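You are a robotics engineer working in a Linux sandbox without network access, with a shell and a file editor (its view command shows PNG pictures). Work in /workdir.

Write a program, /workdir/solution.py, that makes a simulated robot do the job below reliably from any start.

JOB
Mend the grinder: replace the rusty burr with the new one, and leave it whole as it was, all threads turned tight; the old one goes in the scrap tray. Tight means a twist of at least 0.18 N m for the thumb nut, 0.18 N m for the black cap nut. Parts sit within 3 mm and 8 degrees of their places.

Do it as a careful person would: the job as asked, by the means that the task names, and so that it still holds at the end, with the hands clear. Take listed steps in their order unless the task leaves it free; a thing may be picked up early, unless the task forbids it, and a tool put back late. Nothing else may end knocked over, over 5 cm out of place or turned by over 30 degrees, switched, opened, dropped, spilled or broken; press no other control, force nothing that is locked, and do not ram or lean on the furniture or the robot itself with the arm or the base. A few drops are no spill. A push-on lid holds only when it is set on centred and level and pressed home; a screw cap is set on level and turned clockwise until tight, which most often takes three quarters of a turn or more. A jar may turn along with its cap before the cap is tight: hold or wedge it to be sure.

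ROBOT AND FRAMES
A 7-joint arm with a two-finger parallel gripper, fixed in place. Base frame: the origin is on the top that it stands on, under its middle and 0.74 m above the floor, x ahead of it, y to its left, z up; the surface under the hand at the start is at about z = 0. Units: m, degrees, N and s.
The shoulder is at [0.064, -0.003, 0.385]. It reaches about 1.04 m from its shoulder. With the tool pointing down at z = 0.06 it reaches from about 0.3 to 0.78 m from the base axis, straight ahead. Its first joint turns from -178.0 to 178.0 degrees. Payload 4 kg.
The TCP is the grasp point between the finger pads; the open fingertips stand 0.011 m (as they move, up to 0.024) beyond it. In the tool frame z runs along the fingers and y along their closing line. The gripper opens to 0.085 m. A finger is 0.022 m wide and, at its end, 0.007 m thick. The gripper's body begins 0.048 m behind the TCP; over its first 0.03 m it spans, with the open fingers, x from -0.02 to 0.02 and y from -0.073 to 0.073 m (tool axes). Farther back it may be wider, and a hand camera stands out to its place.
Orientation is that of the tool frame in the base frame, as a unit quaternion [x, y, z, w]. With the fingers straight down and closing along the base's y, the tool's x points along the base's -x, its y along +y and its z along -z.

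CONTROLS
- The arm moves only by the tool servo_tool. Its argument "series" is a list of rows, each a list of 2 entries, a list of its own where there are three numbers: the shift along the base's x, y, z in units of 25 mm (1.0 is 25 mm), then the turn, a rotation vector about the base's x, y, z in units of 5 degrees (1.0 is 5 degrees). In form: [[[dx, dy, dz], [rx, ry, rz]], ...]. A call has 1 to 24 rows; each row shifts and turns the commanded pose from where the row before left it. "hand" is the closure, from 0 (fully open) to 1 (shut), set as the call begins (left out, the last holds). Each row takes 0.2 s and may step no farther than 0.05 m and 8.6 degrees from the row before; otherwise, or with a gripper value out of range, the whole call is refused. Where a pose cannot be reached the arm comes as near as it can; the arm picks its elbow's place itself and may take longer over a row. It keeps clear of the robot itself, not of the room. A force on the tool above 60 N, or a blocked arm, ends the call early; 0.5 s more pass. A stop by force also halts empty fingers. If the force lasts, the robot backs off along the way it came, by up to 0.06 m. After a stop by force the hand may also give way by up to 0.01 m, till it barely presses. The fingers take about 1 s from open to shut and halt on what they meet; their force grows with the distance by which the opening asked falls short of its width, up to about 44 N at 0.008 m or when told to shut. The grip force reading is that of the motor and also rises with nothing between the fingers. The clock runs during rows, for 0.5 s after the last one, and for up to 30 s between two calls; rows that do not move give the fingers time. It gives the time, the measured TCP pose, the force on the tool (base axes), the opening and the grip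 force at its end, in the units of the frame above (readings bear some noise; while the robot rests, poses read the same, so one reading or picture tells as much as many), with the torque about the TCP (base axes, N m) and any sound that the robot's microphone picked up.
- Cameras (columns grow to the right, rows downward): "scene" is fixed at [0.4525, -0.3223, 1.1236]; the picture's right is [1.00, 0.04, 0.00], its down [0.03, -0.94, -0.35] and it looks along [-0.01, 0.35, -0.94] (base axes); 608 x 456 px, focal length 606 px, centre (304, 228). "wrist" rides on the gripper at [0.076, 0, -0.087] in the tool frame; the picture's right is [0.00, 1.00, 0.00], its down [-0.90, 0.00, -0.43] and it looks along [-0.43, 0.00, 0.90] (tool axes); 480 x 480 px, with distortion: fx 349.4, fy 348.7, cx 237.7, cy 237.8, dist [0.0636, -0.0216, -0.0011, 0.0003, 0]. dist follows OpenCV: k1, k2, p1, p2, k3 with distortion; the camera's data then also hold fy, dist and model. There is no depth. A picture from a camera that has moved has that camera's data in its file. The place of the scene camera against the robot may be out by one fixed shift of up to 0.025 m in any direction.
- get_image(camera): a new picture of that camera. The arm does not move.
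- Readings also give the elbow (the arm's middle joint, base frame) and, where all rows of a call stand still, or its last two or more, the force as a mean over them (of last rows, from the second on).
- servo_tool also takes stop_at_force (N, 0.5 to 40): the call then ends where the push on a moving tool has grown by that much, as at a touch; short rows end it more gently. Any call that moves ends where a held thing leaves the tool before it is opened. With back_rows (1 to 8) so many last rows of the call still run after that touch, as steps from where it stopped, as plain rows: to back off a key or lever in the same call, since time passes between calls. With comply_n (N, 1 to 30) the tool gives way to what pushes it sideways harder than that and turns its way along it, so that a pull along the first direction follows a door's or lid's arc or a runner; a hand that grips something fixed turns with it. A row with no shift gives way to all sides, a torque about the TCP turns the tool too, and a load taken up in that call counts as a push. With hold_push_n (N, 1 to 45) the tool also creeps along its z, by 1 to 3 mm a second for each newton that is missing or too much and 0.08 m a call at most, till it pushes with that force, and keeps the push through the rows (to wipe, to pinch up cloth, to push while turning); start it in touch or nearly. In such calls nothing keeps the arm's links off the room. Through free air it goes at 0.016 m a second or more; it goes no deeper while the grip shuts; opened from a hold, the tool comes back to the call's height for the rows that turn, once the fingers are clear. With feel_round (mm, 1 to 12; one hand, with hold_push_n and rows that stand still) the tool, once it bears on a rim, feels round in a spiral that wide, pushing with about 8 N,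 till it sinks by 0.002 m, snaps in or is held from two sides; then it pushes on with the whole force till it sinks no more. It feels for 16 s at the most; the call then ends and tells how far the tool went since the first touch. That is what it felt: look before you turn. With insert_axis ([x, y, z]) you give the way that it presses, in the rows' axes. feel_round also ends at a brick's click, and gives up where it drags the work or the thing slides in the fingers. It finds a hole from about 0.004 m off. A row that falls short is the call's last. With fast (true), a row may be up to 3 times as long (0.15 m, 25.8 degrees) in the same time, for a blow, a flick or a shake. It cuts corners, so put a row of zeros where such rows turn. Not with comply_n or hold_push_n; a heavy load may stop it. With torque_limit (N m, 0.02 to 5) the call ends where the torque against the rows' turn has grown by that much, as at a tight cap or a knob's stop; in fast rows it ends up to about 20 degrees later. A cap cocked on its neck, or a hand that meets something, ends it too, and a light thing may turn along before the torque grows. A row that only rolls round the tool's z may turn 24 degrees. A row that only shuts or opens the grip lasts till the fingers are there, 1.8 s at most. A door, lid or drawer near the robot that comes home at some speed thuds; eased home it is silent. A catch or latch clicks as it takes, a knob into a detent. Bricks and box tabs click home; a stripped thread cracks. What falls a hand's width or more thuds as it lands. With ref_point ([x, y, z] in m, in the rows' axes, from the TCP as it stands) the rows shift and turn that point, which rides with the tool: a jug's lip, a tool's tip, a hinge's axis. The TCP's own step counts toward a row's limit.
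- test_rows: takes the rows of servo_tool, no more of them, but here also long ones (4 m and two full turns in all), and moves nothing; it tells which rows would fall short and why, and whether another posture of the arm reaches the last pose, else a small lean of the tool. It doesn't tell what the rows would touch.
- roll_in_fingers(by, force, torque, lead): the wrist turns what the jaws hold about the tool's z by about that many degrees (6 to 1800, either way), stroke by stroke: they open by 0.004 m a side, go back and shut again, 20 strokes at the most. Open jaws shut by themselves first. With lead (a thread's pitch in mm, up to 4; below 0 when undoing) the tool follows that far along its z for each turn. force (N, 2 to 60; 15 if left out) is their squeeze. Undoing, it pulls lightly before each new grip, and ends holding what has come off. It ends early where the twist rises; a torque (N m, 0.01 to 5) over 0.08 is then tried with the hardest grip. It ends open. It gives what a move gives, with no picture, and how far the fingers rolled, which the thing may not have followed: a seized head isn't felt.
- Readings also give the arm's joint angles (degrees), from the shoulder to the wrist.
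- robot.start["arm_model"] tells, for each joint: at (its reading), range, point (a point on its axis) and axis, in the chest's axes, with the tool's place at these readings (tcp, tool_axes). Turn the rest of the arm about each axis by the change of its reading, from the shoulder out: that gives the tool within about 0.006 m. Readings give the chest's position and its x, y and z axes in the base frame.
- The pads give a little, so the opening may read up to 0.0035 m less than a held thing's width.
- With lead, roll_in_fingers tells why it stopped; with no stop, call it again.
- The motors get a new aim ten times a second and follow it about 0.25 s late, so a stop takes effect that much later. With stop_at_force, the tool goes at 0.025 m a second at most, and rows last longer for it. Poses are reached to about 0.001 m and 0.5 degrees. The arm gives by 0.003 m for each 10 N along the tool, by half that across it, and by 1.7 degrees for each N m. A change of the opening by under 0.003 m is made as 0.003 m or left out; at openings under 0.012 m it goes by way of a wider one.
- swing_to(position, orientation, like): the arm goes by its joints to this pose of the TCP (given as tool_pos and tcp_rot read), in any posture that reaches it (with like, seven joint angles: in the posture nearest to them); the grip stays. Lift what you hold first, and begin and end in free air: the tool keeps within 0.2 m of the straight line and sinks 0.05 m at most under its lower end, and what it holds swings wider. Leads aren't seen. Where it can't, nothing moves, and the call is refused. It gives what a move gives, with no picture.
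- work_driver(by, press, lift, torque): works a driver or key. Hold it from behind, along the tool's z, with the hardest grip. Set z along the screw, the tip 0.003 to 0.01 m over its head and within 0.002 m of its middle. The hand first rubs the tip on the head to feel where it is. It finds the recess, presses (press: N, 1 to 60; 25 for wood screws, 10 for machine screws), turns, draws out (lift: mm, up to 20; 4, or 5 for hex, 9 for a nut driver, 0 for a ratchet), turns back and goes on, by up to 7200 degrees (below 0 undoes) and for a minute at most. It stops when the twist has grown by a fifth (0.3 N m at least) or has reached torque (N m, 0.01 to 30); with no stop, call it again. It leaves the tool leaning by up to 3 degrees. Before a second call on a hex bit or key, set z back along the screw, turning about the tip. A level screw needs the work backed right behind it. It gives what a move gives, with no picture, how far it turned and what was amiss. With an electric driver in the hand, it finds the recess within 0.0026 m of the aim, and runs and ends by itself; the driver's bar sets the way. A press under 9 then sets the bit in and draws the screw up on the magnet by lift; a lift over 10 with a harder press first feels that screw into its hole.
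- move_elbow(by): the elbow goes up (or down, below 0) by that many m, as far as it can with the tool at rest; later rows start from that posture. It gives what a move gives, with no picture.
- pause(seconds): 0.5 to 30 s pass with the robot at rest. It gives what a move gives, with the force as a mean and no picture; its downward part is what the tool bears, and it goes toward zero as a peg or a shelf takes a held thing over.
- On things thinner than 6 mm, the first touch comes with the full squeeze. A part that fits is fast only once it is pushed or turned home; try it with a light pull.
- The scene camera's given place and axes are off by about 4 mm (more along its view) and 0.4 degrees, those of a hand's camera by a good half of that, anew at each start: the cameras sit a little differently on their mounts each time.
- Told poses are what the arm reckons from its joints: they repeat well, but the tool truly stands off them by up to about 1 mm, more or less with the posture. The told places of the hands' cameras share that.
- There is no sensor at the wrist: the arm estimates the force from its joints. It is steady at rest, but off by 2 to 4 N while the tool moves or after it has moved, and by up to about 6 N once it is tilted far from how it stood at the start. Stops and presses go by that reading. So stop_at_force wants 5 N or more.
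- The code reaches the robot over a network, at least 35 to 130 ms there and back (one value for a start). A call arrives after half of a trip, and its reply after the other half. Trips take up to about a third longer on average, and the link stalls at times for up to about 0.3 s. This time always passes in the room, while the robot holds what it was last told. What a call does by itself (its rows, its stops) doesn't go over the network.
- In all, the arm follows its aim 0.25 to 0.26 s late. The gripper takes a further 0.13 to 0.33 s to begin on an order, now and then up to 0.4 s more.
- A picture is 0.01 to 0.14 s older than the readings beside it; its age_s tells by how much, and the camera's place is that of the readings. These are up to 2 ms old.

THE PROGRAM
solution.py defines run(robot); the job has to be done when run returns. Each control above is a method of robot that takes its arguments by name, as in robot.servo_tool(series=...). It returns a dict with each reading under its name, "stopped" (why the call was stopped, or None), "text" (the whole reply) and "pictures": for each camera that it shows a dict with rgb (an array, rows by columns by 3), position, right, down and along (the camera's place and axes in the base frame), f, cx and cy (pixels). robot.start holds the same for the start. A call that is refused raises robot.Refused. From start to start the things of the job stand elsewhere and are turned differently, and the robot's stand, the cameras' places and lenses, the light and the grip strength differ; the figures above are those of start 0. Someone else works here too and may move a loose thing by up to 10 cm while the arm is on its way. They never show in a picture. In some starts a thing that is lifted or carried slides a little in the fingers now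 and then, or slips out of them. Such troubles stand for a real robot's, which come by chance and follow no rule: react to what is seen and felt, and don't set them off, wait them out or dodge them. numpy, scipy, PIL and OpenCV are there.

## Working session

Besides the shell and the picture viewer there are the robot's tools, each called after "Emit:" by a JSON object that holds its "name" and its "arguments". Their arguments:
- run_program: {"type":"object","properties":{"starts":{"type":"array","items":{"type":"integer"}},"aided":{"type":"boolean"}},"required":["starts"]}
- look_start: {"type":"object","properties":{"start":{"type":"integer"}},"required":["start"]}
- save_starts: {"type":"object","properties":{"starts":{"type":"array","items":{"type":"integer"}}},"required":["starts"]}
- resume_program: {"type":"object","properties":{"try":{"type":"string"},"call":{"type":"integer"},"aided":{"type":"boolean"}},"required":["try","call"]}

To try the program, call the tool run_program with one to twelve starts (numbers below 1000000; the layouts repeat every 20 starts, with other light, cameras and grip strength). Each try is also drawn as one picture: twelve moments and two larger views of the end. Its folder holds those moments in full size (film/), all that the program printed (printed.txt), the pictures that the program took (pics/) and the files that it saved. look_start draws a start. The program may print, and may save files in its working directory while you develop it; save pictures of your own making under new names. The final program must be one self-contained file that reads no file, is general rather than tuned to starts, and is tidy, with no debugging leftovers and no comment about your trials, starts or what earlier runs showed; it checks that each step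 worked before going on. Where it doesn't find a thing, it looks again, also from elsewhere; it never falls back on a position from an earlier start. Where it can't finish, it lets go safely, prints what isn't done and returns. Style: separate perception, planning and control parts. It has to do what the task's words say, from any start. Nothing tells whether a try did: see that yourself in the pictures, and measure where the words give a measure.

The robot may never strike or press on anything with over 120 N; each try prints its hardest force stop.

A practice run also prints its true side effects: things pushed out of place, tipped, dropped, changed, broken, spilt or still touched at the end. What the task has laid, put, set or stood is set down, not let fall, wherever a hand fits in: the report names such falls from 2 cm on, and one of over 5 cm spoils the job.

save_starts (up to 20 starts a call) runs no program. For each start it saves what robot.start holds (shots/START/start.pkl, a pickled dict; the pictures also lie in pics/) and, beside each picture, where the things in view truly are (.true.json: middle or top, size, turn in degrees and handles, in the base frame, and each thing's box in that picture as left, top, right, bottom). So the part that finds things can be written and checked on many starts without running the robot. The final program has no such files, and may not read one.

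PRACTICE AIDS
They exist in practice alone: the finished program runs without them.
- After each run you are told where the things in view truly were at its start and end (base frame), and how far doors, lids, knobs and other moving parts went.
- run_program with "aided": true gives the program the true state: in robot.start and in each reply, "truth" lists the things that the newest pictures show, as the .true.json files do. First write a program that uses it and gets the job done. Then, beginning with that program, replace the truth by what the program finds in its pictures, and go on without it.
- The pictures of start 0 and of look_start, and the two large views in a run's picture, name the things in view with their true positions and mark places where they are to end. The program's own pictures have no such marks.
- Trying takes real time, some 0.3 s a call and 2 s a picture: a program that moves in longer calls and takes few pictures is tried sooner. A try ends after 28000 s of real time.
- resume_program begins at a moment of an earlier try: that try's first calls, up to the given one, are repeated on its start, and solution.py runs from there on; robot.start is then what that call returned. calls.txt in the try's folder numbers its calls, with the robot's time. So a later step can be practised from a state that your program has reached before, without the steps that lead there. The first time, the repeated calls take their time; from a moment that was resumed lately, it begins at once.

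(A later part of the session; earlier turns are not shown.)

```bash
cd /workdir; ls; wc -l src/*; cat dev/mk.sh; ls runs | tail -20; cat dev/rp.py
```

```text
data
dev
pics
runs
shots
solution.py
src
start0
v
  171 src/a_geometry.py
  174 src/b_things.py
  441 src/c_perception.py
  273 src/d_planning.py
  687 src/e_control.py
 1746 total
#!/bin/bash
# mk.sh dev [extra] | final
cd /workdir
if [ "$1" = final ]; then cat src/*.py > solution.py; else cat src/*.py dev/wrap.py $2 > solution.py; fi
python -c "import solution" && wc -l solution.py
032_start41
032_start46
032_start48
032_start50
032_start55
033_start46
034_start46
035_start140
035_start141
035_start142
035_start143
035_start144
035_start145
035_start146
035_start147
035_start148
035_start149
035_start150
035_start151
036_start151
exec(open('/workdir/dev/lib.py').read())
def calls(run):
    rec=pickle.load(open(f'/workdir/runs/{run}/calls.pkl','rb'))
    return rec
def pic(rec,i):
    r=rec[i][2]; p=dict(next(iter(r['pictures'].values()))) if i else dict(r['pictures']['wrist']); p['rgb']=cv2.imdecode(p['rgb'],1); return p
def gap_at(rec,i):
    while not isinstance(rec[i][2],dict) or 'finger_gap' not in rec[i][2]: i-=1
    return rec[i][2]['finger_gap']
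class Done(BaseException): pass
class Replay:
    """Feeds recorded replies to the program; stops before call number `until`+1."""
    class Refused(Exception): pass
    def __init__(s,rec,until): s.rec,s.i,s.until=rec,0,until; s.start=s.un(rec[0][2])
    @staticmethod
    def un(r):
        r=dict(r); r['pictures']={k:dict(p,rgb=cv2.imdecode(p['rgb'],1)) for k,p in r['pictures'].items()}; return r
    def __getattr__(s,name):
        def call(**k):
            if s.i>=s.until: raise Done
            s.i+=1
            while s.i<len(s.rec) and (s.rec[s.i][0]!=name or s.rec[s.i][1].get('camera')!=k.get('camera')) and s.rec[s.i][0] in('get_image','test_rows'): s.i+=1
            if s.i>=len(s.rec): raise Done
            n,_,r=s.rec[s.i]; globals().get('_STATE',{})['n']=s.i
            if n!=name: print('DIVERGED at',s.i,n,name); raise Done
            if isinstance(r,str): raise s.Refused(r)
            return s.un(r)
        return call
def replay(rec,until):
    job=Repair(Replay(rec,until))
    try: job.run()
    except Done: pass
    return job
def view_at(shop,rec,i):
    v=View(pic(rec,i),shop.wrist_tint,gap_at(rec,i)); v.move_camera(v.pose@shop.wrist_error); return v
def surveyed(run):
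    rec=calls(run); job=Repair(Replay(rec,10**6)); job.shop.survey(); return rec,job.shop
```

```bash
cd /workdir; cat src/c_perception.py
```

```text
# ======================================================================================
# Perception
# ======================================================================================

# How far a pose may be off before a fit: along and about x, y and z.
ON_LEVEL = (0.004, 0.004, 0.0001, 0.1, 0.1, 15)
CROOKED = (0.004, 0.004, 0.004, 10, 10, 10)
ON_POST = (0.0002, 0.0002, 0.004, 0.1, 0.1, 6)
IN_FINGERS = (0.00005, 0.00005, 0.002, 0.1, 0.1, 0.1)
SHIFTED = (0.0007, 0.0005, 0.003, 2, 3, 3)


class View:
    """A picture with its camera. `gap` is the finger gap if the hand's camera took it."""

    def __init__(self, picture, tint=None, gap=None):
        rgb = picture['rgb'].astype(np.float32)
        self.size = np.array(rgb.shape[1::-1])
        self.focal = np.array([picture['f'], picture.get('fy', picture['f'])])
        self.middle = np.array([picture['cx'], picture['cy']])
        self.distortion = np.array(picture.get('dist', np.zeros(5)), float)
        axes = np.column_stack([picture['right'], picture['down'], picture['along']])
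        self.pose = shift(*picture['position']) @ turn(*Rotation.from_matrix(axes).as_rotvec(degrees=True))
        self.tool = None if gap is None else self.pose @ inverse(CAMERA_MOUNT)
        self.hand = [] if gap is None else [(fingers(gap), self.tool)]
        self.light = cv2.GaussianBlur((rgb / 255) ** 2.2, (0, 0), 0.7)
        logs = np.log(cv2.GaussianBlur(rgb, (0, 0), 1.0) + 8)
        across, down = (cv2.Sobel(logs, cv2.CV_32F, *order) / 8 for order in ((1, 0), (0, 1)))
        self.slopes = np.dstack([(a * b).mean(axis=2) for a, b in ((across, across), (across, down), (down, down))])
        self.chroma, self.level = logs[..., [0, 2]] - logs[..., [1]], logs.max(axis=2)
        if tint is None:
            tint = np.median(self.chroma[self.level > np.percentile(self.level, 60)], axis=0)
        self._balance(tint)
        self.move_camera(self.pose)

    def move_camera(self, pose):
        self.pose = pose
        self.hand_mask = self.silhouette(self.hand, grow=8)

    def add_to_hand(self, shape, held):
        self.hand.append((shape, self.tool @ held))
        self.move_camera(self.pose)

    def balance_on(self, points):
        """Take the table's colour from these points, most of which show it."""
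        pixels = np.round(self.project(points)).astype(int).clip(0, self.size - 1)
        self._balance(np.median(self.chroma[pixels[:, 1], pixels[:, 0]], axis=0))

    def _balance(self, tint):
        """Colours are log ratios against the table, which cancels the camera's cast and exposure."""
        plain = self.level > np.percentile(self.level, 80)
        for tolerance in (0.08, 0.05, 0.03):
            near = (np.linalg.norm(self.chroma - tint, axis=2) < tolerance) & (self.level > np.median(self.level) - 0.3)
            if near.mean() > 0.05:
                plain, tint = near, np.median(self.chroma[near], axis=0)
        self.tint = tint
        red, blue = np.moveaxis(self.chroma - tint, 2, 0)
        bright = self.level - np.median(self.level[plain])
        warmth = np.clip((red - blue) / 2, 0, np.clip(-0.25 * bright, 0, 0.07))
        table = (np.hypot(red - warmth, blue + warmth) < 0.055) & (bright > -0.6)
        black = (bright < -0.55) & (red < 0.12) & (blue > 0.04) & (blue < 0.5)
        # Steel mirrors the table, so it also shows by its flutes and edges. The crank's knob is tan.
        rough = cv2.morphologyEx(bright, cv2.MORPH_GRADIENT, disc(2)) > 0.16
        steel = opened((rough | ~table) & (red < 0.2) & (np.abs(blue - 0.1) < 0.35), 2)
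        steel = opened(ndimage.binary_fill_holes(~opened(~steel, 3)), 4)
        self.masks = {'table': table,
                      'glare': (self.level > np.log(250)) & (bright > 0.05),
                      'steel': steel,
                      'yellow': (blue < -0.35) & (red < 0.4),
                      'red': (red > 0.42) & (blue > 0.0),
                      'rust': (red > 0.2) & (red - blue > 0.41) & (blue > -0.35),
                      'blue': (blue > 0.45) & (red < -0.15),
                      'black': black,
                      'matt black': grown(opened(black, 6), 3)}

    def mask(self, colour):
        return self.masks[colour] & ~self.hand_mask

    def pixels(self, points):
        """Pixels of points in the camera's frame."""
        x, y = (points[:, :2] / np.maximum(points[:, 2:], 0.005)).T
        k1, k2, p1, p2, k3 = self.distortion
        r = np.minimum(x * x + y * y, 1.5)
        gain = 1 + r * (k1 + r * (k2 + r * k3))
        bent = [x * gain + 2 * p1 * x * y + p2 * (r + 2 * x * x), y * gain + p1 * (r + 2 * y * y) + 2 * p2 * x * y]
        return np.column_stack(bent) * self.focal + self.middle

    def project(self, points):
        return self.pixels(apply(inverse(self.pose), points))

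    def lookup(self, mask, points):
        """The mask's value at each point; False outside the picture."""
        pixels = np.round(self.project(points)).astype(int)
        inside = ((pixels >= 0) & (pixels < self.size)).all(axis=1)
        pixels[~inside] = 0
        return inside & mask[pixels[:, 1], pixels[:, 0]]

    def on_level(self, pixel, level):
        """The point at that height which a pixel shows."""
        ideal = cv2.undistortPoints(((pixel - self.middle) / self.focal).reshape(1, 1, 2), np.eye(3), self.distortion)
        ray = self.pose[:3, :3] @ np.append(ideal, 1.0)
        return self.pose[:3, 3] + ray * (level - self.pose[2, 3]) / min(ray[2], -1e-3)

    def silhouette(self, bodies, grow=0):
        mask = np.zeros(self.size[::-1], np.uint8)
        for shape, pose in bodies:
            to_camera = inverse(self.pose) @ pose
            for solid in shape.solids:
                corners = apply(to_camera, solid.corners)
                if corners[:, 2].min() > 0.0:
                    outline = cv2.convexHull(np.round(self.pixels(corners).clip(-4000, 4000) * 4).astype(np.int32))
                    cv2.fillConvexPoly(mask, outline, 1, shift=2)
        return grown(mask, grow)

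    def edge_support(self, shape, pose, offsets):
        """How much of the shape's edges would lie on the picture's, for each offset of its position."""
        points, spans = shape.visible_edges(apply(inverse(pose), self.pose[:3, 3]))
        every = slice(None, None, len(points) // 120 + 1)
        pixels = self.project(apply(pose, points[every]))
        along = self.project(apply(pose, points[every] + spans[every])) - pixels
        x, y = unit(along).T
        centre = apply(pose, [shape.centre])
        moved = (pixels + (self.project(centre + offsets) - self.project(centre))[:, None]).astype(np.float32)
        slopes = cv2.remap(self.slopes * ~self.hand_mask[..., None], moved[..., 0], moved[..., 1], cv2.INTER_LINEAR)
        energy = np.maximum((slopes * np.column_stack([y * y, -2 * x * y, x * x])).sum(axis=2), 0)
        return energy / (energy + 0.05 ** 2) @ np.linalg.norm(along, axis=1)

    def match_edges(self, shape, to_camera, reach, scenery):
        """Look up to `reach` pixels to either side of the shape's visible edges for edges in the picture."""
        points, spans = shape.visible_edges(inverse(to_camera)[:3, 3])
        seen = apply(to_camera, points)
        pixels = self.pixels(seen)
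        keep = (seen[:, 2] > 0.02) & ((pixels > reach + 3) & (pixels < self.size - reach - 4)).all(axis=1)
        for other, pose in self.hand + scenery:
            to_other = inverse(pose) @ self.pose
            keep[keep] = ~other.hides(apply(to_other, seen[keep]), to_other[:3, 3])
        points, pixels = points[keep], pixels[keep]
        along = self.pixels(apply(to_camera, points + spans[keep])) - pixels
        normals = unit(along)[:, ::-1] * [1, -1]
        offsets, weights = self._nearest_edges(pixels, normals, reach) if keep.any() else (np.zeros(0), np.zeros(0))
        return Edges(points, pixels + offsets[:, None] * normals, normals, weights, np.linalg.norm(along, axis=1))

    def _nearest_edges(self, pixels, normals, reach):
        steps = np.arange(-reach - 1, reach + 1.01, 0.5)
        grid = (pixels[:, None] + steps[:, None] * normals[:, None]).astype(np.float32)
        profile = cv2.remap(self.light, grid[..., 0], grid[..., 1], cv2.INTER_LINEAR)
        slope = np.linalg.norm(profile[:, 2:] - profile[:, :-2], axis=2)
        before, here, after = slope[:, :-2], slope[:, 1:-1], slope[:, 2:]
        grey = (profile[:, 2:-2].mean(axis=2) + 1e-4) ** (1 / 2.2)
        contrast = here / (2.2 * grey ** 1.2 * (grey + 0.12))
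        strength = contrast ** 2 / (contrast ** 2 + 0.08 ** 2) * ((here >= before) & (here > after))
        steps = steps[2:-2]
        best = np.arange(len(pixels)), (strength * np.exp(-0.5 * (steps / reach) ** 2)).argmax(axis=1)
        peak = (before - after)[best] / np.minimum((before - 2 * here + after)[best], -1e-9)
        return steps[best[1]] + 0.25 * peak.clip(-1, 1), strength[best]


@dataclass
class Edges:
    """Points of a shape, the picture's edges found for them, and how clear and how long those are."""
    points: np.ndarray
    pixels: np.ndarray
    normals: np.ndarray
    weights: np.ndarray
    lengths: np.ndarray


@dataclass
class Match:
    pose: np.ndarray
    score: float


def best(matches):
    return max(matches, key=lambda match: match.score, default=Match(None, 0.0))


def ranked(matches):
    return sorted(matches, key=lambda match: -match.score)


def disc(radius):
    return cv2.getStructuringElement(cv2.MORPH_ELLIPSE, (2 * radius + 1, 2 * radius + 1))


def opened(mask, radius):
    return cv2.morphologyEx(mask.astype(np.uint8), cv2.MORPH_OPEN, disc(radius)) > 0


def grown(mask, radius):
    return cv2.dilate(mask.astype(np.uint8), disc(radius)) > 0


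def nudge(change):
    """Pose of three shifts and three turns."""
    return shift(*change[:3]) @ turn(*change[3:6])


def fit_edges(shape, views, to_camera, spread, reaches, scenery=()):
    """Find the numbers x, expected within `spread` of zero, that lay the shape on the pictures' edges.

    `to_camera(x, view)` is the shape's pose in a camera. Returns x and the share of the
    shape's visible edges that the pictures then confirm.
    """
    spread = np.array(spread, float)
    x, score = np.zeros(len(spread)), 0.0
    for reach in reaches:
        found = [view.match_edges(shape, to_camera(x * spread, view), reach, list(scenery)) for view in views]

        def misses(at):
            return np.concatenate([((view.pixels(apply(to_camera(at * spread, view), edges.points)) - edges.pixels)
                                    * edges.normals).sum(axis=1) for view, edges in zip(views, found)])

        evidence = np.concatenate([edges.weights * edges.lengths for edges in found])
        miss, step = misses(x), np.zeros(len(x))
        slopes = np.column_stack([(misses(x + 1e-3 * axis) - miss) / 1e-3 for axis in np.eye(len(x))])
        for scale in (reach, reach / 2, reach / 4):
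            weights = evidence / 2.5 / (1 + ((miss + slopes @ step) / scale) ** 2)
            step = -np.linalg.solve(slopes.T @ (weights[:, None] * slopes) + np.eye(len(x)),
                                    slopes.T @ (weights * miss) + x)
        x = x + step
        confirmed = evidence @ np.exp(-0.5 * ((miss + slopes @ step) / 0.8) ** 2)
        score = confirmed / (sum(edges.lengths.sum() for edges in found) + 30)
    return x * spread, float(score)


def fit_pose(shape, views, pose, spread, scenery, axes):
    """Refine a pose; `spread` is how far it may be off along and about `axes`.

    Blur and shade make things look a little larger or smaller, so the size is fitted too.
    """
    rest, middle = inverse(axes) @ pose, shift(*shape.centre)

    def to_camera(x, view):
        swell = middle @ np.diag([1 + x[6]] * 3 + [1]) @ inverse(middle)
        return inverse(view.pose) @ axes @ nudge(x) @ rest @ swell

    spread = (*spread, 0.0004 / np.abs(shape.corners - shape.centre).max())
    change, score = fit_edges(shape, views, to_camera, spread, (6, 4, 3, 2, 2), scenery)
    return Match(axes @ nudge(change) @ rest, score)


def slide(shape, views, pose, reach=0.012):
    """Shift a pose sideways to where the shape's edges meet the most edges of the pictures."""
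    steps = np.arange(-reach, reach + 0.0005, 0.001)
    offsets = np.stack(np.meshgrid(steps, steps, 0.0), axis=-1).reshape(-1, 3)
    return shift(*offsets[sum(view.edge_support(shape, pose, offsets) for view in views).argmax()]) @ pose


def blobs(mask, split=0):
    """Each patch of a mask with its area and middle; also the lumps of a patch that are thicker than `split`."""
    count, labels, stats, middles = cv2.connectedComponentsWithStats(mask.astype(np.uint8))
    areas = stats[:, cv2.CC_STAT_AREA]
    found = [(labels == i, areas[i], middles[i]) for i in range(1, count) if areas[i] >= 20]
    lumps = blobs(opened(mask, split)) if split else []
    return found + [lump for lump in lumps if lump[1] < 0.6 * areas[labels[lump[0]][0]]]


def spot_grinder(view):
    """Rough pose of the grinder, front and back unknown: two yellow nuts with the red hopper between."""
    nuts = [view.on_level(middle, 0.094) for _, _, middle in blobs(view.mask('yellow'))]
    red = view.mask('red')
    plate = np.vstack([circle(0.015, 0.076, x=x) for x in (-0.056, 0.056)] + [circle(0.036, 0.115)])
    matches = [Match(None, 0.25)]
    for i, one in enumerate(nuts):
        for other in nuts[:i]:
            x, y, _ = (one + other) / 2
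            misfit = abs(np.linalg.norm(one - other) / (2 * STUD_X) - 1)
            if misfit < 0.12 and 0.2 < radius_of([x, y]) < 0.9:
                pose = shift(x, y) @ turn(z=math.degrees(math.atan2(*(one - other)[1::-1])))
                matches.append(Match(pose, view.lookup(red, apply(pose, plate)).mean() - misfit))
    return best(matches).pose


def measure_grinder(views, rough, parts):
    """Fit the whole grinder and the mounting error of the hand's camera to pictures from several sides."""
    solids = GRINDER.solids + [Solid(apply(part.seat, solid.corners))
                               for part in parts for solid in part.kind.shape.solids]
    whole = Shape(solids, [apply(part.seat, loop) for part in parts for loop in part.kind.shape.loops], spacing=0.003)
    spread = [0.005, 0.005, 0.001, 0, 0, 2] + [0.003, 0.003, 0.003, 0.3, 0.3, 0.3]
    fits = []
    for start in (rough, rough @ turn(z=180)):
        x, score = fit_edges(whole, views, lambda x, view: inverse(view.pose @ nudge(x[6:])) @ start @ nudge(x),
                             spread, (10, 8, 6, 4, 3, 2, 2))
        fits.append((Match(start @ nudge(x), score), nudge(x[6:])))
    return max(fits, key=lambda fit: fit[0].score)


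class Finder:
    """Looks for one kind of thing among the bodies whose places are known."""

    def __init__(self, kind, grinder, scenery):
        self.kind, self.grinder, self.scenery = kind, grinder, scenery
        self._patches = lru_cache(maxsize=None)(self._unexplained)

    def _unexplained(self, view):
        """Pixels of the thing's colour that no known body accounts for."""
        similar = [(shape, pose) for shape, pose in self.scenery if self.kind.colour in LOOKS[shape]]
        return opened(view.mask(self.kind.colour) & ~view.silhouette(similar, grow=4), 1)

    def hidden(self, view, pose):
        """Whether known bodies would hide much of the thing in this pose."""
        points = apply(pose, self.kind.shape.points)
        behind = [shape.hides(apply(inverse(other), points), apply(inverse(other), view.pose[:3, 3]))
                  for shape, other in self.scenery]
        return np.any(behind, axis=0).mean() > 0.5

    def sightings(self, view):
        """For each patch of the right colour and size on the table or the grinder, the poses that would give it."""
        hidden = view.silhouette(self.scenery, grow=3) | view.hand_mask
        ground = view.mask('table') | hidden
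        found = []
        for patch, area, middle in blobs(self._patches(view), split=7):
            if ground[grown(patch, 8) & ~grown(patch, 4)].mean() > 0.4:
                found.append(self._explain(view, patch, area, middle, hidden))
        return list(filter(None, found))

    def _levels(self, view, pixel):
        """Heights of the surfaces that a thing seen at this pixel may be standing on."""
        def local(level):
            return apply(inverse(self.grinder), view.on_level(pixel, level + self.kind.shape.centre[2]))[:2]

        levels = [] if (np.abs(local(0.0)) < BOARD_HALF).all() else [0.0]
        levels += [level for level in (BOARD_TOP, 0.076, 0.085) if (np.abs(local(level)) < BOARD_HALF).all()]
        reach = 0.02 + np.linalg.norm(self.kind.shape.centre[:2])
        return levels + [level for level in (0.1, 0.115, 0.13, 0.144, 0.156, 0.165)
                         if np.linalg.norm(local(level)) < reach]

    def _explain(self, view, patch, area, middle, hidden):
        shape, matches = self.kind.shape, []
        step = 6 if np.ptp(shape.corners, axis=0).max() > 0.1 else 22.5
        for level in self._levels(view, middle):
            for lying in self.kind.ways_to_lie():
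                period = 360 if 1 < tilt_of(lying) < 179 else self.kind.symmetry
                tries = []
                for yaw in np.arange(0, max(period, 1), step):
                    pose = resting(shape, turn(z=yaw) @ lying, level)
                    match = self._lay_over(view, pose, patch, area, middle, hidden)
                    if match is None:
                        break
                    tries.append(match)
                matches += ranked(tries)[:2 if step < 10 else 4]
        return ranked(match for match in matches if match.score > 0.35 * self.kind.fill)

    def _lay_over(self, view, pose, patch, area, middle, hidden):
        """Slide the pose under a patch and score the overlap; None if their sizes differ too much."""
        centre = apply(pose, self.kind.shape.centre)
        target = view.on_level(middle, centre[2])
        pose = shift(*(target - centre)) @ pose
        for last in (False, True):
            outline = view.silhouette([(self.kind.shape, pose)]) & (patch | ~hidden)
            moments = cv2.moments(outline.astype(np.uint8), True)
            if not 0.25 * area < moments['m00'] < 3 * area / self.kind.fill:
                return None
            if last:
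                shared = np.count_nonzero(outline & patch)
                return Match(pose, shared / (area + moments['m00'] - shared))
            drawn = np.array([moments['m10'], moments['m01']]) / moments['m00']
            pose = shift(*(target - view.on_level(drawn, centre[2]))) @ pose

    def candidates(self, view):
        """Places worth a closer look."""
        return [best(self.track([view], match.pose) for match in matches[:3]) for matches in self.sightings(view)]

    def identify(self, views, guess):
        """The best explanation of what close pictures show near a guessed pose."""
        shape = self.kind.shape
        near = apply(guess, shape.centre)
        poses = [match.pose for view in views for matches in self.sightings(view) for match in matches
                 if np.linalg.norm((apply(match.pose, shape.centre) - near)[:2]) < 0.05]
        poses.append(slide(shape, views, guess, reach=0.03))
        fits = ranked(self.track(views, pose) for pose in poses)
        raised = apply(fits[0].pose, shape.corners)[:, 2].min() > 0.01
        if fits[0].score > 0.1 and (raised or fits[0].score < self.kind.sure + 0.08):
            others = {round(tilt_of(fit.pose), -1): fit for fit in fits[:2:-1]}
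            crooked = self._fit_crooked(views, fits[:3] + ranked(others.values()))
            fits = [crooked] if crooked.score > fits[0].score + 0.06 else fits
        match = self.either_way_up(views, fits[0])
        return match if self._could_be_real(views, match.pose) else Match(match.pose, 0.0)

    def _could_be_real(self, views, pose):
        """A real thing is not sunk in the table. Paper is as grey as steel, but its grey goes on round a drawing."""
        outlines = [view.silhouette([(self.kind.shape, pose)]) for view in views]
        rings = [grown(outline, 14) & ~grown(outline, 6) for outline in outlines]
        drawn = self.kind.colour == 'steel' and all((self._patches(view) & ring).sum() > 0.4 * ring.sum()
                                                    for view, ring in zip(views, rings))
        return not drawn and apply(pose, self.kind.shape.corners)[:, 2].min() > -0.006

    def _fit_crooked(self, views, fits):
        """The best fit among poses that lean, as on an edge or on another thing; a random search in rounds."""
        shape, chance = self.kind.shape, np.random.default_rng(0)
        reach = np.minimum(30, np.degrees(0.015 / np.abs(shape.corners - shape.centre).max(axis=0)[[1, 0]]))
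        for count in (60, 30):
            crooked = []
            for match in itertools.islice(itertools.cycle(fits), count):
                axes = placed_at(match.pose, apply(match.pose, shape.centre))
                foot = apply(match.pose, shape.corners)[:, 2].min() + chance.choice([0, 0, 0.01, 0.02])
                lean = turn(*chance.uniform(-reach, reach) * chance.choice([0, 1, 1, 1]))
                pose = resting(shape, axes @ lean @ inverse(axes) @ match.pose, foot)
                crooked.append(self.refine(views, slide(shape, views, pose), CROOKED))
            fits = ranked(fits + [self.refine(views, match.pose, CROOKED) for match in ranked(crooked)[:5]])[:3]
        return fits[0]

    def either_way_up(self, views, match):
        """A nut has much the same outline from both ends, so try it turned over as well."""
        if 180 not in self.kind.rolls:
            return match
        other = self.refine(views, match.pose @ shift(z=2 * self.kind.handle[2]) @ turn(y=180), SHIFTED)
        return other if other.score > match.score + 0.02 else match

    def track(self, views, pose):
        """Fit a thing that lies as the pose says, but maybe a little to one side."""
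        return self.refine(views, slide(self.kind.shape, views, pose), ON_LEVEL)

    def follow(self, views, pose, spread, axes):
        """Fit a thing that may have slid along the z of `axes` or swung about their y."""
        match = self.refine(views, pose, spread, axes)
        if match.score > self.kind.sure + 0.12:
            return match
        moved = best(self.refine(views, axes @ shift(z=slid) @ turn(y=swung) @ inverse(axes) @ pose, SHIFTED, axes)
                     for slid in (-0.008, -0.004, 0, 0.004, 0.008) for swung in range(-24, 25, 6))
        return moved if moved.score > match.score + 0.06 else match

    def refine(self, views, pose, spread, axes=None):
        axes = shift(*apply(pose, self.kind.shape.centre)) if axes is None else axes
        match = fit_pose(self.kind.shape, views, pose, spread, self.scenery, axes)
        return Match(match.pose, match.score * self._colour_agreement(views, match.pose))

    def _colour_agreement(self, views, pose):
        """1 if the thing's colour fills its outline and ends there, else less."""
        shared = either = 0
        for view in views:
            outline = view.silhouette([(self.kind.shape, pose)])
            colour = view.mask(self.kind.colour) | view.mask('glare')
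            if self.kind.colour == 'steel':     # the dark disc under the burr is about as wide as the burr
                colour &= ~view.mask('matt black')
            shared += np.count_nonzero(outline & colour)
            either += np.count_nonzero((outline & ~view.hand_mask) | (self._patches(view) & grown(outline, 8)))
        return min(1.0, shared / (either + 1) / self.kind.fill)
```

```bash
cd /workdir; cat src/e_control.py | head -400
```

```text
# ======================================================================================
# Control
# ======================================================================================

MOST_TRIES, MOST_STROKES = 8, 20
PULL = 0.003        # a nut that follows a pull this long is not on its thread
TIGHT = 0.3         # N m
SEAT_PLAY = 0.007   # a part that catches on its post stands higher over its seat than this


class Trouble(Exception):
    """A step went wrong and may be tried again."""


class Stuck(Exception):
    """The job cannot be finished."""


class Arm:
    """Motions of the hand. `aim` is the commanded pose, in the frame that the hand's camera reports."""

    def __init__(self, robot):
        self.robot, self.reading = robot, robot.start
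        self.offset = np.zeros(3)
        self.aim = self.measured()
        self.loaded = False

    @property
    def gap(self):
        return self.reading['finger_gap']

    @property
    def height(self):
        return self.measured()[2, 3]

    @property
    def flipped(self):
        """Whether a steep lean has left the wrist bent the other way."""
        twist, bend = self.reading['joint angles'][4:6]
        return abs(twist) > 100 or bend < -20

    def measured(self):
        rotation = Rotation.from_quat(self.reading['tcp_rot']).as_rotvec(degrees=True)
        return shift(*(self.reading['tool_pos'] + self.offset)) @ turn(*rotation)

    def settle_on(self, tool):
        """Take over the pose that came with a picture; it is steadier than the readings."""
        self.offset += 0.3 * (tool[:3, 3] - self.measured()[:3, 3])
        self.aim = tool

    def _rows(self, poses):
        return [[((end - start)[:3, 3] / 0.025).round(5).tolist(), (turn_between(start, end) / 5).round(5).tolist()]
                for start, end in zip([self.aim] + poses, poses)]

    def follow(self, poses, gap=None, **options):
        """Go through the poses, one a row. False if something stopped the arm early."""
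        if gap is not None:
            options['hand'] = float(np.clip(1 - gap / FULL_GAP, 0, 1))
            self.loaded = self.loaded and gap == 0
        for first in range(0, len(poses), 24):
            batch = poses[first:first + 24]
            self.reading = self.robot.servo_tool(series=self._rows(batch), **options)
            stopped = bool(self.reading['stopped']) or 'out of reach' in self.reading['text']
            self.aim = self.measured() if stopped or 'hold_push_n' in options else batch[-1]
            if self.loaded and (self.gap < 0.006 or 'left the tool' in str(self.reading['stopped'])):
                self.loaded = False
                raise Trouble('it slipped out of the fingers')
            if stopped:
                return False
        return True

    def move(self, goal, step=0.02, force=None):
        """Go straight to a pose; with `force`, only as far as a touch. False if it stopped early."""
        start = self.aim
        way, turning = (goal - start)[:3, 3], turn_between(start, goal)
        count = math.ceil(max(np.linalg.norm(way) / step, np.linalg.norm(turning) / 6, 1))

        def along(share):
            return placed_at(turn(*share * turning) @ start, start[:3, 3] + share * way)

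        poses = [along(share) for share in np.linspace(0, 1, count + 1)[1:]]
        if self.follow(poses + [goal], **({'stop_at_force': force} if force else {})):
            return True
        if "row's line" in str(self.reading['stopped']):
            self.aim = along((self.aim - start)[:3, 3] @ way / max(way @ way, 1e-9))
        return False

    def rise(self, by, **options):
        return self.move(shift(z=by) @ self.aim, **options)

    def grip(self):
        self.follow([self.aim], gap=0)

    def open(self, gap):
        self.follow([self.aim], gap=gap)

    @staticmethod
    def rolling(start, angle):
        """Poses that roll the hand about its own axis, anticlockwise as seen from above."""
        return [start @ turn(z=-part) for part in np.linspace(0, angle, math.ceil(abs(angle) / 23) + 1)[1:]]

    def reaches(self, poses):
        picked = poses[:-1:len(poses) // 22 + 1] + poses[-1:]
        return 'fall short' not in self.robot.test_rows(series=self._rows(picked))['text']

    def swing_to(self, tool):
        """Go there in the plain posture, with the elbow up."""
        like = [bearing_of(tool[:3, 3]), 20, 0, 90, 0, 70, wrist_angle(tool)]
        try:
            self.reading = self.robot.swing_to(position=tool[:3, 3].tolist(), like=like,
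                                               orientation=Rotation.from_matrix(tool[:3, :3]).as_quat().tolist())
        except self.robot.Refused:
            return False
        self.aim = self.measured()
        return True


class Workshop:
    """What is known of the place, and the moves and looks that keep it up to date."""

    def __init__(self, robot):
        self.robot, self.arm = robot, Arm(robot)
        self.parts = grinder_parts()
        self.new_burr, self.tray = Thing('new burr', NEW_BURR, shift(z=BOARD_TOP)), Thing('scrap tray', TRAY)
        self.grinder = None
        self.table = Table()
        self.wrist_tint = self.scene_tint = None
        self.wrist_error, self.scene_error = np.eye(4), np.eye(4)
        self.failed_leans = []
        self.load = self.held = self.grasp = None       # the thing in the hand, its pose there and how it was taken

    def bodies(self, without=None):
        return [(GRINDER, self.grinder)] + [(thing.kind.shape, thing.pose)
                                            for thing in self.parts + [self.new_burr, self.tray]
                                            if thing is not without and thing.pose is not None]

    def terrain(self, without=None):
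        return Terrain(self.table, self.bodies(without))

    def finder(self, thing):
        return Finder(thing.kind, self.grinder, self.bodies(thing))

    def look(self):
        view = View(self.robot.get_image(camera='wrist')['pictures']['wrist'], self.wrist_tint, self.arm.gap)
        self.arm.settle_on(view.tool)
        view.move_camera(view.pose @ self.wrist_error)
        return view

    def overlook(self):
        view = View(self.robot.get_image(camera='scene')['pictures']['scene'], self.scene_tint)
        view.move_camera(self.scene_error @ view.pose)
        self.table.add_view(view)
        return view

    def look_from(self, point, height, wrist):
        self.travel(viewpoint(point, height, wrist), descend=False)
        view = self.look()
        if self.load:
            view.add_to_hand(self.load.kind.shape, self.held)
        self.table.add_view(view)
        return view

    def route_to(self, goal, gap, terrain):
        gaps = [self.arm.gap] if gap is None else np.linspace(self.arm.gap, gap, 3)
        points = np.vstack([hand_points(gap) for gap in gaps])
        if self.load:
            points = np.vstack([points, apply(self.held, self.load.kind.shape.bulk)])
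        return route(terrain, self.arm.aim, goal, points, clearance=0.015 if self.load else 0.025, floor=0.04)

    def first_reached(self, tools, what):
        """The first of these poses that the arm can get to."""
        terrain = self.terrain()
        for number, tool in enumerate(itertools.islice(tools, 30)):
            failed = any(np.linalg.norm(tool - other) < 0.2 for other in self.failed_leans)
            if not failed and self.arm.reaches(self.route_to(tool, None, terrain) + [tool]):
                return number, tool
        raise Trouble(f'no way to {what}')

    def travel(self, goal, gap=None, descend=True):
        """Go to a pose over everything that is in the way; without `descend`, stay clear above it."""
        arm = self.arm
        if arm.flipped and tilt_of(arm.aim) > 170:
            self._unwind()
        poses = self.route_to(goal, gap, self.terrain())
        start = arm.aim
        if poses[0][2, 3] > start[2, 3] + 0.001 and not arm.move(poses[0], force=20 if self.load else None):
            if self.load:
                arm.move(start, step=0.004, force=10)
                arm.open(self.grasp.gap)
            raise Trouble('the hand was held back as it rose')
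        if not arm.follow(poses + poses[-1:], gap):
            self.failed_leans += [goal] if tilt_of(goal) < 160 else []
            passed = np.argmin([np.linalg.norm(pose - arm.aim) for pose in poses])
            arm.move(poses[max(0, passed - 4)])
            raise Trouble('the arm stopped on its way')
        if descend and poses[-1][2, 3] > goal[2, 3] + 0.001 and not arm.move(goal, force=10):
            raise Trouble('the hand met something on its way down')

    def _unwind(self):
        """Swing back to the plain posture, high above everything."""
        arm = self.arm
        arm.rise(max(0.0, 0.33 - arm.height), force=20)
        arm.swing_to(viewpoint(arm.aim[:3, 3], 0.38, 0))

    # Finding things

    def survey(self):
        """Measure the grinder and the errors of both cameras, map the table and find the loose things."""
        scenes, rough = self._spot_grinder()
        views = [self.look()]
        ring = apply(rough, circle(0.17, 0.0, sides=100))
        views[0].balance_on(ring[views[0].lookup(~views[0].hand_mask, ring)])
        self.wrist_tint = views[0].tint
        close = spot_grinder(views[0])
        rough = rough if close is None else close
        for wrist in (-120, 0, 120):
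            self.arm.move(viewpoint(rough[:3, 3], 0.24, (wrist + wrist_angle(self.arm.aim)) / 2), step=0.04)
            self.arm.move(viewpoint(rough[:3, 3], 0.24, wrist), step=0.04)
            views.append(self.look())
        match, self.wrist_error = measure_grinder(views, rough, self.parts)
        if match.score < 0.35:
            raise Trouble('the pictures do not show a whole grinder')
        self.grinder = match.pose
        for part in self.parts:
            part.pose = part.last = self.grinder @ part.seat
        self.table.add_body(GRINDER, self.grinder)
        for view in views:
            view.move_camera(view.pose @ self.wrist_error)
            self.table.add_view(view)
        for scene in scenes:
            scene.balance_on(ring)
            self.scene_tint, seen = scene.tint, spot_grinder(scene)
            if seen is not None:
                self.scene_error = shift(*(self.grinder - seen)[:3, 3])
        for scene in scenes:
            scene.move_camera(self.scene_error @ scene.pose)
            self.table.add_view(scene)
        views = [self.overlook()] + scenes
        for thing in (self.tray, self.new_burr):
            self.find(thing, views)

    def _spot_grinder(self):
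        """Find the grinder roughly, with the arm moved about if need be, and go high above it."""
        arm, scenes = self.arm, []
        for bearing in (None, 0, 45, -45, 90, -90):
            arm.move(placed_at(arm.aim, [*arm.aim[:2, 3], 0.42]), step=0.04)
            if bearing is not None:
                arm.swing_to(viewpoint(apply(shift(*ARM_AXIS) @ turn(z=bearing), [0.5, 0, 0]), 0.42, 0))
            scenes.append(View(self.robot.get_image(camera='scene')['pictures']['scene']))
            rough = spot_grinder(scenes[-1])
            if rough is None:
                rough = spot_grinder(self.look())
            if rough is not None and any(arm.swing_to(viewpoint(rough[:3, 3], z, 0)) for z in (0.42, 0.38, 0.34)):
                arm.move(viewpoint(rough[:3, 3], 0.32, 0), step=0.04)
                return scenes, rough
        raise Stuck('the grinder was not found')

    def find(self, thing, views=()):
        """Search for a thing: in these pictures, round the hand and where it last was, then all over the table."""
        thing.pose, tried = None, []
        for views in itertools.chain([views], self._search_views()):
            finder = self.finder(thing)
            candidates, fresh = [match for view in views for match in finder.candidates(view)], 0
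            if views and thing.last is not None:
                candidates.append(Match(thing.last, 0.15))
            for match in ranked(candidates):
                place = apply(match.pose, thing.kind.shape.centre)
                if match.score < 0.12 or fresh == 2 or not within_sight(place):
                    continue
                if all(np.linalg.norm(place - other) > 0.02 for other in tried):
                    tried.append(place)
                    fresh += 1
                    if self._inspect(thing, match.pose):
                        return
        raise Stuck(f'the {thing.name} was not found')

    def _search_views(self):
        start = self.arm.aim[:3, 3].copy()
        yield [self.look_from(start, 0.25, float(np.clip(wrist_angle(self.arm.aim), -120, 120)))]
        yield [self.look_from(start, 0.3, wrist) for wrist in (-120, 0, 120)] + [self.overlook()]
        places = self.table.points[::30, ::30][self.table.top()[::30, ::30]]
        for place in sorted(filter(within_sight, places), key=lambda place: np.linalg.norm(place - start)):
            self.arm.rise(max(0.0, 0.3 - self.arm.height))
            yield [self.look_from(place, 0.3, 0)]

    def _inspect(self, thing, guess):
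        """Look closely from two sides, and note the thing's pose if it is there."""
        shape = thing.kind.shape
        place = apply(guess, shape.centre)
        height = apply(guess, shape.corners)[:, 2].max() + 0.06 + 0.6 * np.ptp(shape.corners, axis=0).max()
        side = math.copysign(55, wrist_angle(self.arm.aim))
        views = [self.look_from(place, height, wrist) for wrist in (side, -side)]
        match = self.finder(thing).identify(views, guess)
        disproved = sum(alike(match.pose, pose, 0.005, 181) for pose in thing.empty_places) > 1
        if match.score >= thing.kind.sure and not disproved:
            self.note(thing, match.pose)
        return thing.pose is not None

    def confirm(self, thing, view, rigour=0.75):
        """Check in one close picture that a thing is about where it should be, and note just where."""
        finder = self.finder(thing)
        if finder.hidden(view, thing.pose):
            return
        if self.on_post(thing):
            match = finder.follow([view], thing.pose, ON_POST, placed_at(view.tool, thing.pose[:3, 3]))
        else:
            match = finder.track([view], thing.pose)
        thing.pose = None
        if match.score < rigour * thing.kind.sure:
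            raise Trouble('it is not where it was expected')
        self.note(thing, match.pose)

    def note(self, thing, pose):
        """Record a pose, less the small tilts and heights that only come from the fit."""
        thing.pose = pose = thing.kind.plainest(pose, thing.last)
        if tilt_of(pose) < 4:
            pose = tilted(pose, thing.kind.shape.centre, 0)
        if self.on_post(thing):
            seat = self.grinder @ thing.seat
            if self.seated(thing) and (tilt_of(pose) < 4 or thing.kind is not CRANK):
                pose = placed_at(tilted(pose, [0, 0, 0], 0), seat[:3, 3])
            pose = placed_at(pose, [*seat[:2, 3], pose[2, 3]])
        elif abs(apply(pose, thing.kind.shape.corners)[:, 2].min()) < 0.003:
            pose = resting(thing.kind.shape, pose, 0.0)
        self.table.add_body(thing.kind.shape, pose)
        thing.pose = thing.last = pose

    def _from_seat(self, thing):
        return inverse(self.grinder @ thing.seat) @ thing.pose

    def on_post(self, thing):
        if thing.seat is None or thing.pose is None:
            return False
        off = self._from_seat(thing)
        return np.linalg.norm(off[:2, 3]) < 0.005 and tilt_of(off) < 25 and off[2, 3] > -0.006

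    def seated(self, thing):
        """Whether it sits in its place. The crank droops on the spindle till the cap nut clamps it."""
        if not self.on_post(thing):
            return False
        off, droops = self._from_seat(thing), thing.kind is CRANK
        turned = abs(wrap(yaw_of(off), thing.kind.symmetry)) if thing.kind.symmetry else 0
        down = off[2, 3] < (0.004 if thing.threaded else SEAT_PLAY)
        return down and tilt_of(off) < (18 if droops else 8) and turned < 9

    def on_grinder(self, thing):
        points = apply(inverse(self.grinder) @ thing.pose, thing.kind.shape.bulk)
        return bool(((np.abs(points[:, :2]) < BOARD_HALF).all(axis=1) & (points[:, 2] > BOARD_TOP - 0.005)).any())

    def in_tray(self, thing):
        centre = apply(inverse(self.tray.pose) @ thing.pose, thing.kind.shape.centre)
        return bool((np.abs(centre) < [0.055, 0.04, 0.032]).all())

    # Taking and setting down

    def pick(self, thing):
        """Take the thing from wherever it is; one that is on its thread is unscrewed."""
        if self.load is thing:
            return
        arm = self.arm
        if thing.pose is None:
            self.find(thing)
        if tilt_of(thing.pose) > thing.kind.steepest:
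            self._tip_back(thing)
        grasp = self._choose_grasp(thing)
        self.travel(grasp.tool @ shift(z=-0.05), grasp.gap)
        self.confirm(thing, self.look())
        grasp = self._choose_grasp(thing)
        approach = grasp.tool @ shift(z=-0.04)
        if np.linalg.norm(turn_between(arm.aim, approach)) > 20 or abs(grasp.gap - arm.gap) > 0.004:
            self.travel(approach, grasp.gap)
        planned = thing.pose
        try:
            if not (arm.move(approach) and arm.move(grasp.tool, force=8)):
                raise Trouble('the fingers met something before they were round it')
            view = self.look()
            self.confirm(thing, view, rigour=0.35)
            if np.linalg.norm((thing.pose - planned)[:2, 3]) > 0.004:
                raise Trouble('it has moved')
            arm.grip()
            if arm.gap < grasp.width - 0.008:
                thing.empty_places.append(thing.pose)
                raise Trouble('the fingers did not close on it')
        except Trouble:
            thing.pose = None
            thing.failed_grasps.append(grasp.tool)
            arm.open(grasp.gap)
            arm.move(approach, force=15)
            raise
        held = inverse(view.tool) @ thing.pose
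        self.held = shift(y=-apply(held, grasp.handle)[1]) @ held
        thing.tight, thing.failed_grasps, thing.empty_places = False, [], []
        if thing.threaded and self.on_post(thing):
            self._unscrew(thing, grasp.gap)
        self.load, self.grasp, thing.pose, arm.loaded = thing, grasp, None, True

    def _tip_back(self, thing):
        """The fingers cannot right the hopper from its side or the crank from its head; a push at the top does."""
```

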